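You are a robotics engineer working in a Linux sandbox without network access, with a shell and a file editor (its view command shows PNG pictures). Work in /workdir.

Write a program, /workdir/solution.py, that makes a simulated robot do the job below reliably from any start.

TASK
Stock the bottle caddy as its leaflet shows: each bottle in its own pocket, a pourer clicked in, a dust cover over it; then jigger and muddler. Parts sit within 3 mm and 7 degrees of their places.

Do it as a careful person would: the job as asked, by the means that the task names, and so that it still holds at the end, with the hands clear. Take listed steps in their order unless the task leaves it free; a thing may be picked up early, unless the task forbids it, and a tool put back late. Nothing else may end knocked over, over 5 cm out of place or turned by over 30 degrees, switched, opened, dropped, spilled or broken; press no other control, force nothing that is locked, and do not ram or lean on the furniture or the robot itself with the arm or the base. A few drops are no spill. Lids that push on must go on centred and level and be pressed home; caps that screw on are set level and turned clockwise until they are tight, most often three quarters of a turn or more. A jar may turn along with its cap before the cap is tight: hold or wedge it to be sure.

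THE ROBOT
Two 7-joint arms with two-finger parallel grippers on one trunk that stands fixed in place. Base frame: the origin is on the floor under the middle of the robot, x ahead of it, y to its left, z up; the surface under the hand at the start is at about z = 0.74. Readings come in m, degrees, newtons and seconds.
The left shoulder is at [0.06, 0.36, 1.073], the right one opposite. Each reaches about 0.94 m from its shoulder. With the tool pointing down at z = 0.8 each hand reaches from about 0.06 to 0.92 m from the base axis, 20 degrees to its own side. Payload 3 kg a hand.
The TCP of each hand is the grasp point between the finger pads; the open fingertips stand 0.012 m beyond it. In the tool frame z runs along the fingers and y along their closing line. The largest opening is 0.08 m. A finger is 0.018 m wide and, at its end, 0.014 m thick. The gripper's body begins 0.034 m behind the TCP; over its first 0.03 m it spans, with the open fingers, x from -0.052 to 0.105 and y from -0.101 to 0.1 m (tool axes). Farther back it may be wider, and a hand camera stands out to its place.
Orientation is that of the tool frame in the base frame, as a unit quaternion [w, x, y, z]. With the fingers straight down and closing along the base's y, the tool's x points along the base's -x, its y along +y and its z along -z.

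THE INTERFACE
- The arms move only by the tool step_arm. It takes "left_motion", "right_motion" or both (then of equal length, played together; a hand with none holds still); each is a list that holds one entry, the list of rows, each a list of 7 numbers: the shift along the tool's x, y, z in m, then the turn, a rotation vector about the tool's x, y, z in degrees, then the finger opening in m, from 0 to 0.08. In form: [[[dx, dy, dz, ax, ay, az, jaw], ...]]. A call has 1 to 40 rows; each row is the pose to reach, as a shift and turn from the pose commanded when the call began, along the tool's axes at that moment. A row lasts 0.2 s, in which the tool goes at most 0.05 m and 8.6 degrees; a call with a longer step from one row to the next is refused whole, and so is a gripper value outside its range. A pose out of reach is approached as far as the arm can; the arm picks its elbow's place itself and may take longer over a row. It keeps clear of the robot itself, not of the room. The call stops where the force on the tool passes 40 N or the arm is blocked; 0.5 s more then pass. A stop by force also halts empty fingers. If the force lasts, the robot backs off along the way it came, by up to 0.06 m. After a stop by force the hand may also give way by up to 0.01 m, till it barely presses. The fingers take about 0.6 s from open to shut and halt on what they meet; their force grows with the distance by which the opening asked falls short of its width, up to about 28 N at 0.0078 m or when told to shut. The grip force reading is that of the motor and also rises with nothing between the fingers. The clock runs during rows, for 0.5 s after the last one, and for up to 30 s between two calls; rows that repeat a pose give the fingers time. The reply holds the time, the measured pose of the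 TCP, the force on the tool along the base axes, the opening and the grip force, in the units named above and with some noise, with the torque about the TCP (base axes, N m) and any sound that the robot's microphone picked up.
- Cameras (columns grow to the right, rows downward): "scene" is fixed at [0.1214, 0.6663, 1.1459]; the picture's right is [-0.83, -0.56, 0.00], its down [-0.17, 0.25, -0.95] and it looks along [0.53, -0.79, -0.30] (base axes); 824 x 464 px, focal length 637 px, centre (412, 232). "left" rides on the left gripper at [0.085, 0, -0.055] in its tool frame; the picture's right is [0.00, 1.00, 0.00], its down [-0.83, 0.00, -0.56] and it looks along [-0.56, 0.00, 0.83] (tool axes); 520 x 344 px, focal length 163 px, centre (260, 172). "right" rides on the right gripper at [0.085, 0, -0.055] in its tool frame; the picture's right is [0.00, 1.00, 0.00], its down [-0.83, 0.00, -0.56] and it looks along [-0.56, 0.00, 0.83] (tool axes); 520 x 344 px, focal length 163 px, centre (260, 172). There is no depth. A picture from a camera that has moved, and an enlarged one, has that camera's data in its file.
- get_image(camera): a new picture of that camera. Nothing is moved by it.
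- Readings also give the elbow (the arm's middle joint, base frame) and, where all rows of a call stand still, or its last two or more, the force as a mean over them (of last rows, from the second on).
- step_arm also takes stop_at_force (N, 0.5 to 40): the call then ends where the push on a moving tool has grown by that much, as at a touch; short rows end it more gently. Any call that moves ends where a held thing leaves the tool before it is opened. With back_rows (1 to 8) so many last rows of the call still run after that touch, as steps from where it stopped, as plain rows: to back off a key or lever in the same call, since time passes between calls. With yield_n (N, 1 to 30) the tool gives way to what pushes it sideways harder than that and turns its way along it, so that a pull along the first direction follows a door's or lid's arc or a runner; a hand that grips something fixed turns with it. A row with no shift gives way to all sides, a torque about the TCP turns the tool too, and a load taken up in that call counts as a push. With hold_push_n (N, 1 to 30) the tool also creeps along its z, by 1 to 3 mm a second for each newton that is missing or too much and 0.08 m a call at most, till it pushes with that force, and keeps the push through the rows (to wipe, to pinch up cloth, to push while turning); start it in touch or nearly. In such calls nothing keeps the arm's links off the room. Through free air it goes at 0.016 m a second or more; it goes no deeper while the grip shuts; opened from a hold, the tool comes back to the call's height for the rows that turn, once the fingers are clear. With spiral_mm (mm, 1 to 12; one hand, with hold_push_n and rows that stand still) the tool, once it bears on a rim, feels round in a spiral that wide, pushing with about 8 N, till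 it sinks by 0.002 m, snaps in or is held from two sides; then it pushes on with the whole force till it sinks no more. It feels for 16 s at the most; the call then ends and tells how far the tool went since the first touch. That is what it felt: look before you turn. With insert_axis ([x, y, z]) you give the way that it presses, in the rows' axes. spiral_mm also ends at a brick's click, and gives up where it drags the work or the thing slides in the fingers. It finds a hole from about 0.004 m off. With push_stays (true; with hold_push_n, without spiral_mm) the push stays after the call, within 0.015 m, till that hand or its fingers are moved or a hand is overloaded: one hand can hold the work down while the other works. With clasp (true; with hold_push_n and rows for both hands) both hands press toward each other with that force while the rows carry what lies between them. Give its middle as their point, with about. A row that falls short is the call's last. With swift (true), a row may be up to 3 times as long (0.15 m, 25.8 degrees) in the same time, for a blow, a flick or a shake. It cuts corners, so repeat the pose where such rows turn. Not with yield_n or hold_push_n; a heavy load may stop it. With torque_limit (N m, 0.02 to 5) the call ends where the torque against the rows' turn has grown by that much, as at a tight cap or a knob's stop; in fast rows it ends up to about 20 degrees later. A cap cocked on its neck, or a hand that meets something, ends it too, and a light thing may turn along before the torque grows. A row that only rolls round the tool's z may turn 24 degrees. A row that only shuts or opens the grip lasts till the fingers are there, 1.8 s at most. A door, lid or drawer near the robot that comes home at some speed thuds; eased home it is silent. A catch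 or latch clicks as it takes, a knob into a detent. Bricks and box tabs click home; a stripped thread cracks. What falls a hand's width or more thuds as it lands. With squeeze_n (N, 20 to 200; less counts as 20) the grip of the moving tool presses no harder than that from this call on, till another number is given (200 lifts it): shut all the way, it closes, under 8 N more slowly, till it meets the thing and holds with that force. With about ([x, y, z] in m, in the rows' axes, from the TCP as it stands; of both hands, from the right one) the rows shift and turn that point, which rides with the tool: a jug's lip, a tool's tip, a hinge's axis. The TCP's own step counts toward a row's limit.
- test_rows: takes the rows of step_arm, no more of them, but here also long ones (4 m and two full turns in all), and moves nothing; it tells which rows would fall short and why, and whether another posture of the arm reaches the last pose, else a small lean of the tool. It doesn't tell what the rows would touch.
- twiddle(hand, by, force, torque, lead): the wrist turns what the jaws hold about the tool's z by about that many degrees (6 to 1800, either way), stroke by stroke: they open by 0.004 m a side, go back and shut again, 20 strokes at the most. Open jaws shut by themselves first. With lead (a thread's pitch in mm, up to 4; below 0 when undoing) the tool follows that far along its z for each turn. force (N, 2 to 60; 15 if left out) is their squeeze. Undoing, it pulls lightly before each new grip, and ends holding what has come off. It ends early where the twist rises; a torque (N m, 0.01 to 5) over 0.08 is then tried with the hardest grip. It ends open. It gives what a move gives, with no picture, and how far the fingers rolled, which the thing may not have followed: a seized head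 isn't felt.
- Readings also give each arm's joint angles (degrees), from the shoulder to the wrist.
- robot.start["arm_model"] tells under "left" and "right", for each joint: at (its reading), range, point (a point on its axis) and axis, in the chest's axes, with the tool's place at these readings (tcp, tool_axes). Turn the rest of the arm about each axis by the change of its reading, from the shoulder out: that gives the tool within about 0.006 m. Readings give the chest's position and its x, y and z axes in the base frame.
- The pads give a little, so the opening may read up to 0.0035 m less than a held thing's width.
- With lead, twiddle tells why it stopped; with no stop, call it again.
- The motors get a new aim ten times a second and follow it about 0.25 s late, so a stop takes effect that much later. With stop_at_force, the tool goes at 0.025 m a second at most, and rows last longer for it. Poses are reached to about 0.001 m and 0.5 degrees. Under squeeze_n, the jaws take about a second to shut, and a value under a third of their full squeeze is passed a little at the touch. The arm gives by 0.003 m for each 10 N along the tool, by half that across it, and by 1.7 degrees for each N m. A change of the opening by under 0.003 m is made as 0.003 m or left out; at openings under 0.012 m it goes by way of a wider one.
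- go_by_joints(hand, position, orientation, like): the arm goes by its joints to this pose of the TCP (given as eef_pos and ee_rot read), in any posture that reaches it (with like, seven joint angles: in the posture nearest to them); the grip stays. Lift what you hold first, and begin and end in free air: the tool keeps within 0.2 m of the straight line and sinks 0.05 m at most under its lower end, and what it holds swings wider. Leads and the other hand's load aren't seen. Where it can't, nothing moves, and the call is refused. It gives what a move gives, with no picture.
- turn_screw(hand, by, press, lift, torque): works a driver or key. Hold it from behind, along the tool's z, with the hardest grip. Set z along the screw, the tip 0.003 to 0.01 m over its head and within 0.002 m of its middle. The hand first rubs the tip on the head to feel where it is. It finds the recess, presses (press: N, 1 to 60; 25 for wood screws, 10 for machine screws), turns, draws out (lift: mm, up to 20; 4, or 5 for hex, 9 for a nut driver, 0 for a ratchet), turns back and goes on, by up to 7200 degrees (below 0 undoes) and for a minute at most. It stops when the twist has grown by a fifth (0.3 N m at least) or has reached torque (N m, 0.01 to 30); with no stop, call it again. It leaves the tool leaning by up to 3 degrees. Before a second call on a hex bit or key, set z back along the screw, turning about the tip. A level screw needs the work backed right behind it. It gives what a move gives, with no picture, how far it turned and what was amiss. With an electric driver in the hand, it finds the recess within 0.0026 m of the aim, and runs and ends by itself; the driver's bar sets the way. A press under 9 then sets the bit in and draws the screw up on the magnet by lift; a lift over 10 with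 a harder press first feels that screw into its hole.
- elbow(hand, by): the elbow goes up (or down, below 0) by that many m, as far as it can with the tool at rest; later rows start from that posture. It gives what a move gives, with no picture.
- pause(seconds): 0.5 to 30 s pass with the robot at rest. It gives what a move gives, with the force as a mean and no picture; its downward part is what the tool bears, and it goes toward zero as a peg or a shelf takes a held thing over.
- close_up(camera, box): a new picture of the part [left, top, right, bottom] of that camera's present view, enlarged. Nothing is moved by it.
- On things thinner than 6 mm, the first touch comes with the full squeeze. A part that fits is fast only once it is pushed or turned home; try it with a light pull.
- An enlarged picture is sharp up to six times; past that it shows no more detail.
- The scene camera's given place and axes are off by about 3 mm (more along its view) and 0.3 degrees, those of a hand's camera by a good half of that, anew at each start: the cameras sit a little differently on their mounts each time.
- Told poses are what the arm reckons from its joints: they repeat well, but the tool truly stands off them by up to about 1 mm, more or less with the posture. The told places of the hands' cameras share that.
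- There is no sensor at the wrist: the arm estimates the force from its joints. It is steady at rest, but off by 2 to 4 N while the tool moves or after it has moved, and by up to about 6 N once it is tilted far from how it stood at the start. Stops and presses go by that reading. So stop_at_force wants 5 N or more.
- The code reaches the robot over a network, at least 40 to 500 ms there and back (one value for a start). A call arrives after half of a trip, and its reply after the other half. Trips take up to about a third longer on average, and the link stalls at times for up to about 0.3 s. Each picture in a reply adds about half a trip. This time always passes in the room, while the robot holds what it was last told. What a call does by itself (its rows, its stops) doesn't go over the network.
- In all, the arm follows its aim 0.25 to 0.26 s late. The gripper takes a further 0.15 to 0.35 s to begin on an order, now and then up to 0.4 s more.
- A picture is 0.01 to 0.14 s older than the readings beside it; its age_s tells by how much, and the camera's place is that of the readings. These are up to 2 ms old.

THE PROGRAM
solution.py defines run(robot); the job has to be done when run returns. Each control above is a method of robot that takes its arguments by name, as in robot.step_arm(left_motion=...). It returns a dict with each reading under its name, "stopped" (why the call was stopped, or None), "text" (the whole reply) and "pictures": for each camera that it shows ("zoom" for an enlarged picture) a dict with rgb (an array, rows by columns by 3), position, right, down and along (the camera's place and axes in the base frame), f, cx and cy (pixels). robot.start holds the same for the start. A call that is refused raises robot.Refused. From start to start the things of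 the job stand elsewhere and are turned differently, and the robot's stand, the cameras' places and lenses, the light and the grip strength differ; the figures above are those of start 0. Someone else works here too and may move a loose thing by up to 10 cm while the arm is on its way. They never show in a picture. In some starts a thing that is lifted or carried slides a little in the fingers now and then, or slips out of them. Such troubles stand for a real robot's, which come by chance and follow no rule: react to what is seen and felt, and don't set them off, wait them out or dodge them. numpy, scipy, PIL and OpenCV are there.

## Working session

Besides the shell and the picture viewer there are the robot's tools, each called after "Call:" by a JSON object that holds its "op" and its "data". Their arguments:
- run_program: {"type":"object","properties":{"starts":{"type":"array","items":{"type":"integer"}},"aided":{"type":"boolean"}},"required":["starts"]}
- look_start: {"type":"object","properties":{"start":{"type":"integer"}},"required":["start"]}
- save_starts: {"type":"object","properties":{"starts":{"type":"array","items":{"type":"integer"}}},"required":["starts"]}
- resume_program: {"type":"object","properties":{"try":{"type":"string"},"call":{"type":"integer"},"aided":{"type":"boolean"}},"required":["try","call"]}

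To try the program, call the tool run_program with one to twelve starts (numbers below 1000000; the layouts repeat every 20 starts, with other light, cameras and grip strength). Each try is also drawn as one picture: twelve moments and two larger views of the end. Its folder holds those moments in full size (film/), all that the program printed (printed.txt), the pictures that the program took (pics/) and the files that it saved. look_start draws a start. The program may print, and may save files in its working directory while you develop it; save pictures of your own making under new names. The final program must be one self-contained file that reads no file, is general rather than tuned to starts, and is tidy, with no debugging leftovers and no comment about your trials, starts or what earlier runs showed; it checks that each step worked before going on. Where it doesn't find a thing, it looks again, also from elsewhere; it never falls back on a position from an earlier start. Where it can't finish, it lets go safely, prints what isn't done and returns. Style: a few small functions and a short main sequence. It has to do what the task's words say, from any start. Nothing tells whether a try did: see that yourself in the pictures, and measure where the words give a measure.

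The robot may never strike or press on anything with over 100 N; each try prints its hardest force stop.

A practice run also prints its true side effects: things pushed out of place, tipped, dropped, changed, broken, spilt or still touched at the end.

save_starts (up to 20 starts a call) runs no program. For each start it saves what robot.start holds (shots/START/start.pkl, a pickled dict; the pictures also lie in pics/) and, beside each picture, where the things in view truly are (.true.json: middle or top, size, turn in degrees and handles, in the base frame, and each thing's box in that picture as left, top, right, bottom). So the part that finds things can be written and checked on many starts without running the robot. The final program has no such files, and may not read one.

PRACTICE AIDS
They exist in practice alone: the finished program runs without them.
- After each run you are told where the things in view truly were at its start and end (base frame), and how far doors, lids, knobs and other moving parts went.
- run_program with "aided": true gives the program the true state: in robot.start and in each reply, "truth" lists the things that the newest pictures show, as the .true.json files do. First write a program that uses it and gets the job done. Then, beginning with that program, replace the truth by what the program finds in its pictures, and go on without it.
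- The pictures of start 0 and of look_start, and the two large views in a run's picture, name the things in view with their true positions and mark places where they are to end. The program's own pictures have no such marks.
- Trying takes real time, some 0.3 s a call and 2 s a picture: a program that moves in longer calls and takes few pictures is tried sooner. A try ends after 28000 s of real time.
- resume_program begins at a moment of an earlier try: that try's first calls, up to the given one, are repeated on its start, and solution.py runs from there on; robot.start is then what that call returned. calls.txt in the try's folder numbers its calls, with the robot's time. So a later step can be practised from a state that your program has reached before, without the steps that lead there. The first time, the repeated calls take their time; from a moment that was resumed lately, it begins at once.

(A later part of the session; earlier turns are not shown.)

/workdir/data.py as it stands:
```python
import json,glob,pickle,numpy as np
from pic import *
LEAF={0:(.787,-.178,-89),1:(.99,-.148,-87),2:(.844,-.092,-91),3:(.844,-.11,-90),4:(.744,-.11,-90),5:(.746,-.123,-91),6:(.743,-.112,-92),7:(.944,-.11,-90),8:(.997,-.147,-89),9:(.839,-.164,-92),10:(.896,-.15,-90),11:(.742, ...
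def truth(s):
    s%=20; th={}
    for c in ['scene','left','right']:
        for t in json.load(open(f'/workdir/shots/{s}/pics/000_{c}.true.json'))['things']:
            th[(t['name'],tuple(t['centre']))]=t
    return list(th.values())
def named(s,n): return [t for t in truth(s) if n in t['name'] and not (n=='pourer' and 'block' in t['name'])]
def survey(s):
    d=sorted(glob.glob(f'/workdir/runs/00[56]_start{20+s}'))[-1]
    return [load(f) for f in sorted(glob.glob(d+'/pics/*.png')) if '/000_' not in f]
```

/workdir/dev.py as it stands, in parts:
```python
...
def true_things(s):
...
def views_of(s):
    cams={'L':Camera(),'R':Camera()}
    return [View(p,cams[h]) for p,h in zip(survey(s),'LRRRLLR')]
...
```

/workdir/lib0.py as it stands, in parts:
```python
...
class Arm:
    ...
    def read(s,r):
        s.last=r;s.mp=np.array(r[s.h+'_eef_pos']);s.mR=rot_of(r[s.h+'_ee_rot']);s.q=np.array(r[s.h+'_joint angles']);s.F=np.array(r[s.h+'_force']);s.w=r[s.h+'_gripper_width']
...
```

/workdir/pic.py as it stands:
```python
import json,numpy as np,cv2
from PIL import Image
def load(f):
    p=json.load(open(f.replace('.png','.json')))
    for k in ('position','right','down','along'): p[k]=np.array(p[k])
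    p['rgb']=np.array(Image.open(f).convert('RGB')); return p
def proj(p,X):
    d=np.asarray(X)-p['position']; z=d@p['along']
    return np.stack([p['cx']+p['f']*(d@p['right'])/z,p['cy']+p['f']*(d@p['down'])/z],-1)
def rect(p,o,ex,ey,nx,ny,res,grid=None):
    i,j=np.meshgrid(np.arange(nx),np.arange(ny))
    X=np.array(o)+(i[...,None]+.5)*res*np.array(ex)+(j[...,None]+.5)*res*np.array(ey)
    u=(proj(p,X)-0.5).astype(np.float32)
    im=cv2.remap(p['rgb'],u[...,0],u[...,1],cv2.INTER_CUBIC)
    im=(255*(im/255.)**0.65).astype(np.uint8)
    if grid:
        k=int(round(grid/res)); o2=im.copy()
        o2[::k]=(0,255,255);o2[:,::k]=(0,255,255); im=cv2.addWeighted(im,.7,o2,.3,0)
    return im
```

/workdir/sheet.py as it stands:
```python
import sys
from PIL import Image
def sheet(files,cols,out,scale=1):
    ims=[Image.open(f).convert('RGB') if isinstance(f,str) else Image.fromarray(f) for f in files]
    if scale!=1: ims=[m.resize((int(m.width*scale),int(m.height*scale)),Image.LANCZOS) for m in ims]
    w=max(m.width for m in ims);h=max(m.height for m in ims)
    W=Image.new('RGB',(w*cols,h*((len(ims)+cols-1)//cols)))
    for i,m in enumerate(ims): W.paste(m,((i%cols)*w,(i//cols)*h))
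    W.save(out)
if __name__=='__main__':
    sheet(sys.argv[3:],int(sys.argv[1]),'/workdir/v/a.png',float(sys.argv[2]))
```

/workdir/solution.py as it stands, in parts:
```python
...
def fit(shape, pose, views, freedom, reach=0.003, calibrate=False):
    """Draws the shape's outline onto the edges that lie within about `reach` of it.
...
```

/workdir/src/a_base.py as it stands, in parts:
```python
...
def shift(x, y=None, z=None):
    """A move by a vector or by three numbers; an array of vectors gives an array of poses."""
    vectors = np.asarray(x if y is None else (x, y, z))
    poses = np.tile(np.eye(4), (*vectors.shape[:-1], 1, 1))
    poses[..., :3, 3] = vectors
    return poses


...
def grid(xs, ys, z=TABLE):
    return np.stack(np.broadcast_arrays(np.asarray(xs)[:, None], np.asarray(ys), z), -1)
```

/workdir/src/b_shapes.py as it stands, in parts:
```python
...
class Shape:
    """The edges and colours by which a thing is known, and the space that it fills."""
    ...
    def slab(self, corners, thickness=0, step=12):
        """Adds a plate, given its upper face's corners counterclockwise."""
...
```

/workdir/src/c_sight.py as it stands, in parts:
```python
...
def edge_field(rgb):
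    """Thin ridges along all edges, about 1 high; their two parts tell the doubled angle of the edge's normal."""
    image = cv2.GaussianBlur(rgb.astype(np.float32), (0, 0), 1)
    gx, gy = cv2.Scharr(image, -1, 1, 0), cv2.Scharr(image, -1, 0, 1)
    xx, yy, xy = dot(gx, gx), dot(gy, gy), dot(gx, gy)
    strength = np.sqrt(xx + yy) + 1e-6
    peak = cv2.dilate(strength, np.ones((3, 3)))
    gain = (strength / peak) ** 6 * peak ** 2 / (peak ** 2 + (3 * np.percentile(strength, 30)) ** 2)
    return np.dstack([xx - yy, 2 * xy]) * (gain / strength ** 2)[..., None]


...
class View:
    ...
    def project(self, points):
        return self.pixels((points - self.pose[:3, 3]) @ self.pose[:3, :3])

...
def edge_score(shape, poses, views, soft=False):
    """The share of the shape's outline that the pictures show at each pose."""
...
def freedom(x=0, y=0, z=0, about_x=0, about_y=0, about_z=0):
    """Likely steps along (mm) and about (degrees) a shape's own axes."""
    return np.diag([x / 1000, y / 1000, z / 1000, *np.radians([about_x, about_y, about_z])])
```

View /workdir/v/a.png

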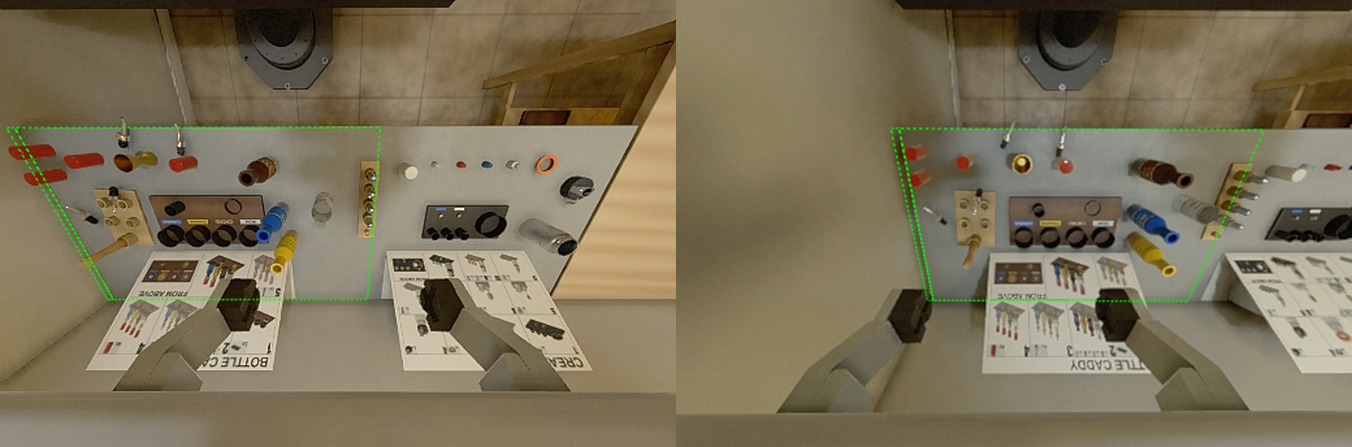

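```bash
cd /workdir && python3 - <<'E'
exec(open('dev.py').read())
ims=[]
for s,x0,y0 in((17,.4,-.548),(0,.35,-.598),(4,.3,-.548),(9,.4,-.648)):
    V=views_of(s)
    v=V[2]
    im=(255*(v.rgb/255.)**.7).astype(np.uint8).copy()
    for dy,c in((0,(255,0,0)),(.02,(0,255,0))):
        px,_=v.project(np.array([(x0+x,y0+dy,.74) for x in np.arange(0,.54,.04)]))
        for p in px: cv2.circle(im,tuple(p.astype(int)),1,c,-1)
    ims.append(im)
sheet(ims,2,'v/a.png',1)
E
```

```text
(no output)
```

View /workdir/v/a.png

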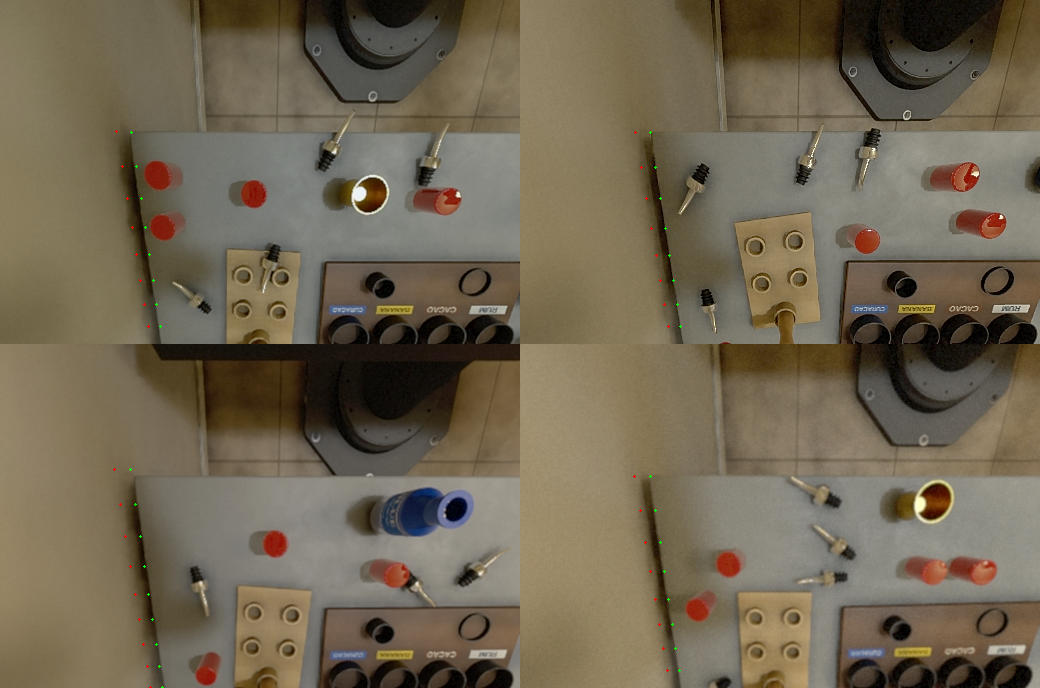

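```bash
cd /workdir && python3 - <<'E'
exec(open('dev.py').read())
T=Shape().slab([(0,0,0),(543,0,0),(543,900,0),(0,900,0)],step=10)
T.edges=T.edges[(T.edges[:,1]<.89)&(T.edges[:,0]<.54)]
for s in range(20):
    V=views_of(s); C=[P for k,P in true_things(s) if k=='caddy'][0]
    poses=shift(grid(C[0,3]+np.arange(-.4,-.1,.004),C[1,3]+np.arange(-.6,-.25,.004))).reshape(-1,4,4)
    o=''
    for VV in (V[:2],V):
        sc=np.concatenate([edge_score(T,p,VV,True) for p in np.array_split(poses,8)])
        k=np.argmax(sc); P=fit(T,poses[k],VV,freedom(4,4,0,0,0,.5),.004)
        o+=' '.join(map(str,(P[:2,3],round(float(np.degrees(np.arctan2(P[1,0],P[0,0]))),2),sc[k].round(2), sc[abs(poses[:,1,3]-P[1,3])>.012].max().round(2), sc[abs(poses[:,0,3]-P[0,3])>.012].max().round(2))))+' | '
    print(s,o)
E
```

```text
0 [ 0.3475 -0.599 ] -0.24 0.39 0.34 0.26 | [ 0.3501 -0.5974] 0.04 0.39 0.33 0.26 | 
1 [ 0.5497 -0.6036] 0.08 0.52 0.51 0.38 | [ 0.5535 -0.592 ] 0.26 0.44 0.41 0.32 | 
2 [ 0.4011 -0.5503] 0.04 0.4 0.35 0.25 | [ 0.4039 -0.5456] 0.19 0.41 0.37 0.33 | 
3 [ 0.4022 -0.5493] 0.12 0.45 0.39 0.29 | [ 0.4028 -0.5481] 0.13 0.47 0.45 0.34 | 
4 [ 0.3082 -0.548 ] 0.4 0.5 0.43 0.49 | [ 0.166  -0.5421] -0.18 0.56 0.39 0.56 | 
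5 [ 0.3002 -0.5496] 0.0 0.5 0.42 0.47 | [ 0.137  -0.5466] -0.1 0.59 0.53 0.59 | 
6 [ 0.298 -0.552] -0.03 0.54 0.46 0.47 | [ 0.2997 -0.5493] 0.07 0.61 0.53 0.59 | 
7 [ 0.5009 -0.5524] -0.0 0.51 0.48 0.39 | [ 0.5025 -0.5397] -0.06 0.38 0.36 0.31 | 
8 [ 0.5501 -0.6025] 0.07 0.54 0.52 0.37 | [ 0.5532 -0.6008] 0.14 0.5 0.46 0.38 | 
9 [ 0.3988 -0.6441] -0.01 0.44 0.41 0.26 | [ 0.4001 -0.641 ] 0.01 0.54 0.5 0.42 | 
10 [ 0.4528 -0.5993] 0.04 0.47 0.42 0.4 | [ 0.4551 -0.5962] 0.11 0.45 0.43 0.3 | 
11 [ 0.3031 -0.5508] 0.09 0.48 0.4 0.45 | [ 0.3024 -0.5467] 0.05 0.52 0.46 0.52 | 
12 [ 0.4008 -0.5549] -0.15 0.46 0.41 0.3 | [ 0.4026 -0.5495] -0.12 0.51 0.46 0.36 | 
13 [ 0.4464 -0.5475] -0.13 0.5 0.46 0.43 | [ 0.4493 -0.5435] 0.1 0.47 0.43 0.38 | 
14 [ 0.2501 -0.6993] 0.02 0.49 0.47 0.34 | [ 0.2506 -0.691 ] 0.09 0.48 0.4 0.48 | 
15 [ 0.3016 -0.5506] 0.07 0.47 0.4 0.42 | [ 0.3043 -0.5478] 0.24 0.49 0.45 0.43 | 
16 [ 0.3994 -0.5474] 0.0 0.45 0.4 0.3 | [ 0.401  -0.5464] 0.03 0.5 0.47 0.39 | 
17 [ 0.4002 -0.5514] 0.11 0.44 0.41 0.26 | [ 0.4004 -0.5504] 0.07 0.45 0.42 0.38 | 
18 [ 0.4968 -0.5471] -0.11 0.54 0.5 0.43 | [ 0.4975 -0.5414] -0.34 0.43 0.41 0.38 | 
19 [ 0.2993 -0.5494] -0.0 0.54 0.45 0.5 | [ 0.2986 -0.5451] -0.03 0.56 0.48 0.53 | 
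```

```bash
cd /workdir && python3 - <<'E'
exec(open('dev.py').read())
T=Shape().slab([(0,0,0),(543,0,0),(543,900,0),(0,900,0)],step=10)
T.edges=T.edges[(T.edges[:,1]<.89)&(T.edges[:,0]<.54)]
for s in (0,4,5,17):
    V=views_of(s); C=[P for k,P in true_things(s) if k=='caddy'][0]
    x0,y0={0:(.35,-.578),4:(.307,-.528),5:(.3,-.528),17:(.4,-.528)}[s]
    for i in (0,1,2,3):
        ys=np.arange(-.04,.02,.002)
        poses=shift(grid([x0],y0+ys)).reshape(-1,4,4)
        print(s,i,(100*edge_score(T,poses,[V[i]],False)).astype(int))
E
```

```text
0 0 [27 27 28 28 29 29 29 29 28 28 28 29 29 28 27 26 25 25 25 26 27 28 27 26 26 25 25 25 25 25]
0 1 [23 24 24 26 27 29 31 32 33 34 34 33 31 29 27 25 22 20 20 24 30 31 26 21 20 21 21 20 20 21]
0 2 [24 26 28 28 29 27 29 31 32 35 35 35 31 30 42 36 27 27 25 27 46 31 25 25 27 24 25 25 26 26]
0 3 [ 4  8 12 11  8  9 11 19 22 25 26 28 20 20 47 25 11  7  5 11 67  7  0  2  5  4  3  5  4  6]
4 0 [4 5 5 5 5 5 6 6 7 8 8 8 7 5 4 2 2 3 6 9 9 6 3 2 1 1 1 1 1 1]
4 1 [39 40 40 41 42 44 46 48 51 54 55 55 54 53 52 50 47 44 41 39 39 42 48 53 51 45 41 39 39 39]
4 2 [19 21 23 24 25 26 27 26 26 28 31 32 34 34 30 29 34 37 30 22 19 31 40 22 20 20 22 23 22 22]
4 3 [ 2  2  7 13 16 21 18 19 20 23 28 32 34 37 34 31 38 37 23 17  5 13 70 10  0  4 10  8  7  9]
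5 0 [44 44 44 44 44 46 46 47 48 49 49 48 48 48 46 45 43 42 43 46 51 51 48 44 43 42 42 42 42 43]
5 1 [39 40 40 42 44 46 48 49 50 51 50 49 47 46 44 42 39 36 37 40 46 48 44 39 38 38 38 38 37 37]
5 2 [14 16 18 18 20 22 23 23 25 26 29 32 28 23 22 23 24 25 15 13 34 26 15 13 15 17 17 17 15 15]
5 3 [ 4  6 12 13 22 25 20 22 33 32 34 39 29 25 29 26 17 22 33  2 63 30  0  1  7  8  8 11 10  9]
17 0 [32 32 32 31 30 30 31 31 32 33 34 34 35 35 35 35 34 33 32 31 30 30 31 33 36 36 34 32 30 30]
17 1 [36 38 40 42 44 46 47 47 46 44 43 43 43 42 38 35 35 38 44 49 48 42 37 35 33 33 33 34 34 34]
17 2 [32 33 34 34 33 33 36 37 40 42 40 37 37 42 40 33 30 28 43 47 31 29 28 30 33 32 29 29 29 29]
17 3 [ 9 13 14 18 15 18 22 28 30 35 30 21 22 43 29 16 10  2 22 58  5  1  7 10 11  9  7  8  9  7]
```

```bash
cd /workdir && python3 - <<'E'
import re
s=open('src/c_sight.py').read()
old=s[s.index("    peak = cv2.dilate"):s.index("    return np.dstack([xx - yy")]
new='''    peak = cv2.dilate(strength, np.ones((3, 3)))
    rise = peak - cv2.erode(strength, np.ones((7, 7)))
    gain = (strength / peak) ** 6 * (rise / peak) ** 2 * rise ** 2 / (rise ** 2 + (3 * np.percentile(strength, 30)) ** 2)
'''
open('src/c_sight.py','w').write(s.replace(old,new))
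E
python3 - <<'E'
exec(open('/workdir/dev.py').read())
T=Shape().slab([(0,0,0),(543,0,0),(543,900,0),(0,900,0)],step=10)
T.edges=T.edges[(T.edges[:,1]<.89)&(T.edges[:,0]<.54)]
for s in range(20):
    V=views_of(s); C=[P for k,P in true_things(s) if k=='caddy'][0]
    poses=shift(grid(C[0,3]+np.arange(-.35,-.1,.004),C[1,3]+np.arange(-.6,-.25,.003))).reshape(-1,4,4)
    o=''
    for VV in (V[:2],V):
        sc=np.concatenate([edge_score(T,p,VV,True) for p in np.array_split(poses,8)])
        k=np.argmax(sc); P=fit(T,poses[k],VV,freedom(4,4,0,0,0,.5),.003)
        o+=' '.join(map(str,(P[:2,3],round(float(np.degrees(np.arctan2(P[1,0],P[0,0]))),2),sc[k].round(2), sc[abs(poses[:,1,3]-P[1,3])>.012].max().round(2), sc[abs(poses[:,0,3]-P[0,3])>.012].max().round(2))))+' | '
    print(s,o)
E
python3 t8.py "range(0,20,3)" "cover banana curacao cacao jigger muddler pourer rum"
```

```text
0 [ 0.3478 -0.5963] -0.2 0.28 0.26 0.12 | [ 0.3499 -0.5779] 0.02 0.38 0.33 0.19 | 
1 [ 0.5499 -0.5778] 0.1 0.46 0.44 0.21 | [ 0.5533 -0.5801] 0.25 0.34 0.29 0.18 | 
2 [ 0.4014 -0.5261] 0.03 0.3 0.29 0.12 | [ 0.4033 -0.5271] 0.14 0.39 0.31 0.22 | 
3 [ 0.402  -0.5246] 0.11 0.33 0.33 0.15 | [ 0.4026 -0.5272] 0.11 0.39 0.29 0.22 | 
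4 [ 0.3054 -0.5423] 0.21 0.34 0.32 0.13 | [ 0.3083 -0.5244] 0.04 0.37 0.3 0.19 | 
5 [ 0.3003 -0.5269] 0.01 0.36 0.35 0.31 | [ 0.3007 -0.5275] 0.03 0.4 0.32 0.35 | 
6 [ 0.2982 -0.5475] -0.01 0.37 0.36 0.29 | [ 0.2996 -0.5305] 0.05 0.45 0.38 0.31 | 
7 [ 0.5012 -0.5276] 0.02 0.39 0.37 0.18 | [ 0.5025 -0.5287] -0.07 0.42 0.37 0.21 | 
8 [ 0.5501 -0.5781] 0.08 0.48 0.47 0.2 | [ 0.5532 -0.581 ] 0.14 0.43 0.41 0.19 | 
9 [ 0.3992 -0.6434] 0.03 0.34 0.34 0.13 | [ 0.4001 -0.6297] 0.03 0.4 0.33 0.25 | 
10 [ 0.453  -0.5977] 0.06 0.34 0.33 0.15 | [ 0.455  -0.5773] 0.1 0.44 0.36 0.22 | 
11 [ 0.3029 -0.5461] 0.07 0.34 0.32 0.25 | [ 0.3024 -0.5285] 0.05 0.41 0.35 0.29 | 
12 [ 0.401  -0.5313] -0.14 0.33 0.33 0.15 | [ 0.4027 -0.5313] -0.1 0.35 0.29 0.18 | 
13 [ 0.4468 -0.5224] -0.11 0.38 0.37 0.19 | [ 0.449 -0.524] 0.07 0.42 0.35 0.25 | 
14 [ 0.2503 -0.6767] 0.05 0.44 0.43 0.27 | [ 0.2505 -0.6794] 0.08 0.49 0.44 0.4 | 
15 [ 0.3016 -0.5482] 0.07 0.36 0.36 0.13 | [ 0.304  -0.5282] 0.22 0.38 0.3 0.21 | 
16 [ 0.3997 -0.5418] 0.03 0.34 0.34 0.14 | [ 0.4009 -0.5271] 0.03 0.44 0.36 0.24 | 
17 [ 0.4004 -0.5299] 0.14 0.34 0.33 0.14 | [ 0.4004 -0.5309] 0.08 0.44 0.35 0.24 | 
18 [ 0.4972 -0.5312] -0.07 0.39 0.39 0.17 | [ 0.4978 -0.5292] -0.23 0.37 0.33 0.19 | 
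19 [ 0.2995 -0.5447] -0.0 0.35 0.34 0.14 | [ 0.2984 -0.5261] -0.11 0.35 0.29 0.18 | 
 0 caddy 2 0.21/0.05 leaf [0.74, -0.0] blk 1 0.32/0.13 | cov ok 0.27/0.06 | ban ok 0.35/0.06 | cur ok 0.34/0.06 | cac ok 0.22/0.03 | jig ok 0.27/0.08 | mud ok 0.19/0.10 | pou ok 0.16/0.07 | rum ok 0.14/0.07
 3 caddy 3 0.18/0.07 leaf [0.72, 0.0] blk 1 0.32/0.16 | cov ok 0.28/0.08 | ban ok 0.36/0.06 | cur ok 0.30/0.06 | cac ok 0.28/0.04 | jig ok 0.30/0.10 | mud ok 0.24/0.12 | pou BAD3 0.16/0.10 | rum ok 0.23/0.06
 6 caddy 4 0.20/0.08 leaf [0.72, 0.0] blk 1 0.32/0.14 | cov ok 0.34/0.06 | ban ok 0.32/0.06 | cur ok 0.26/0.03 | cac ok 0.30/0.04 | jig ok 0.25/0.08 | mud ok 0.15/0.10 | pou BAD3 0.17/0.15 | rum ok 0.26/0.08
 9 caddy 7 0.17/0.06 leaf [0.67, 0.0] blk 1 0.31/0.12 | cov ok 0.36/0.04 | ban ok 0.25/0.07 | cur ok 0.27/0.04 | cac ok 0.26/0.03 | jig ok 0.24/0.09 | mud ok 0.19/0.10 | pou ok 0.17/0.08 | rum ok 0.24/0.07
12 caddy 3 0.18/0.08 leaf [0.61, -0.09] blk 0 0.30/0.11 | cov ok 0.32/0.05 | ban ok 0.32/0.05 | cur ok 0.25/0.04 | cac ok 0.27/0.06 | jig ok 0.26/0.09 | mud ok 0.19/0.11 | pou ok 0.13/0.09 | rum ok 0.19/0.11
15 caddy 2 0.22/0.08 leaf [0.72, 0.0] blk 2 0.27/0.10 | cov ok 0.29/0.04 | ban ok 0.26/0.06 | cur ok 0.29/0.03 | cac ok 0.16/0.05 | jig ok 0.27/0.07 | mud ok 0.14/0.10 | pou BAD3 0.12/0.10 | rum ok 0.20/0.07
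18 caddy 3 0.19/0.08 leaf [0.72, 0.0] blk 1 0.32/0.13 | cov ok 0.35/0.04 | ban ok 0.33/0.07 | cur ok 0.29/0.04 | cac ok 0.30/0.02 | jig ok 0.27/0.06 | mud ok 0.17/0.11 | pou BAD3 0.14/0.09 | rum ok 0.24/0.07
[(3, 'pourer', array([ 0.435, -0.257]), np.float64(0.1)), (6, 'pourer', array([ 0.359, -0.429]), np.float64(0.15)), (15, 'pourer', array([ 0.514, -0.42 ]), np.float64(0.1)), (18, 'pourer', array([ 0.834, -0.262]), np.float64(0.09))]
```

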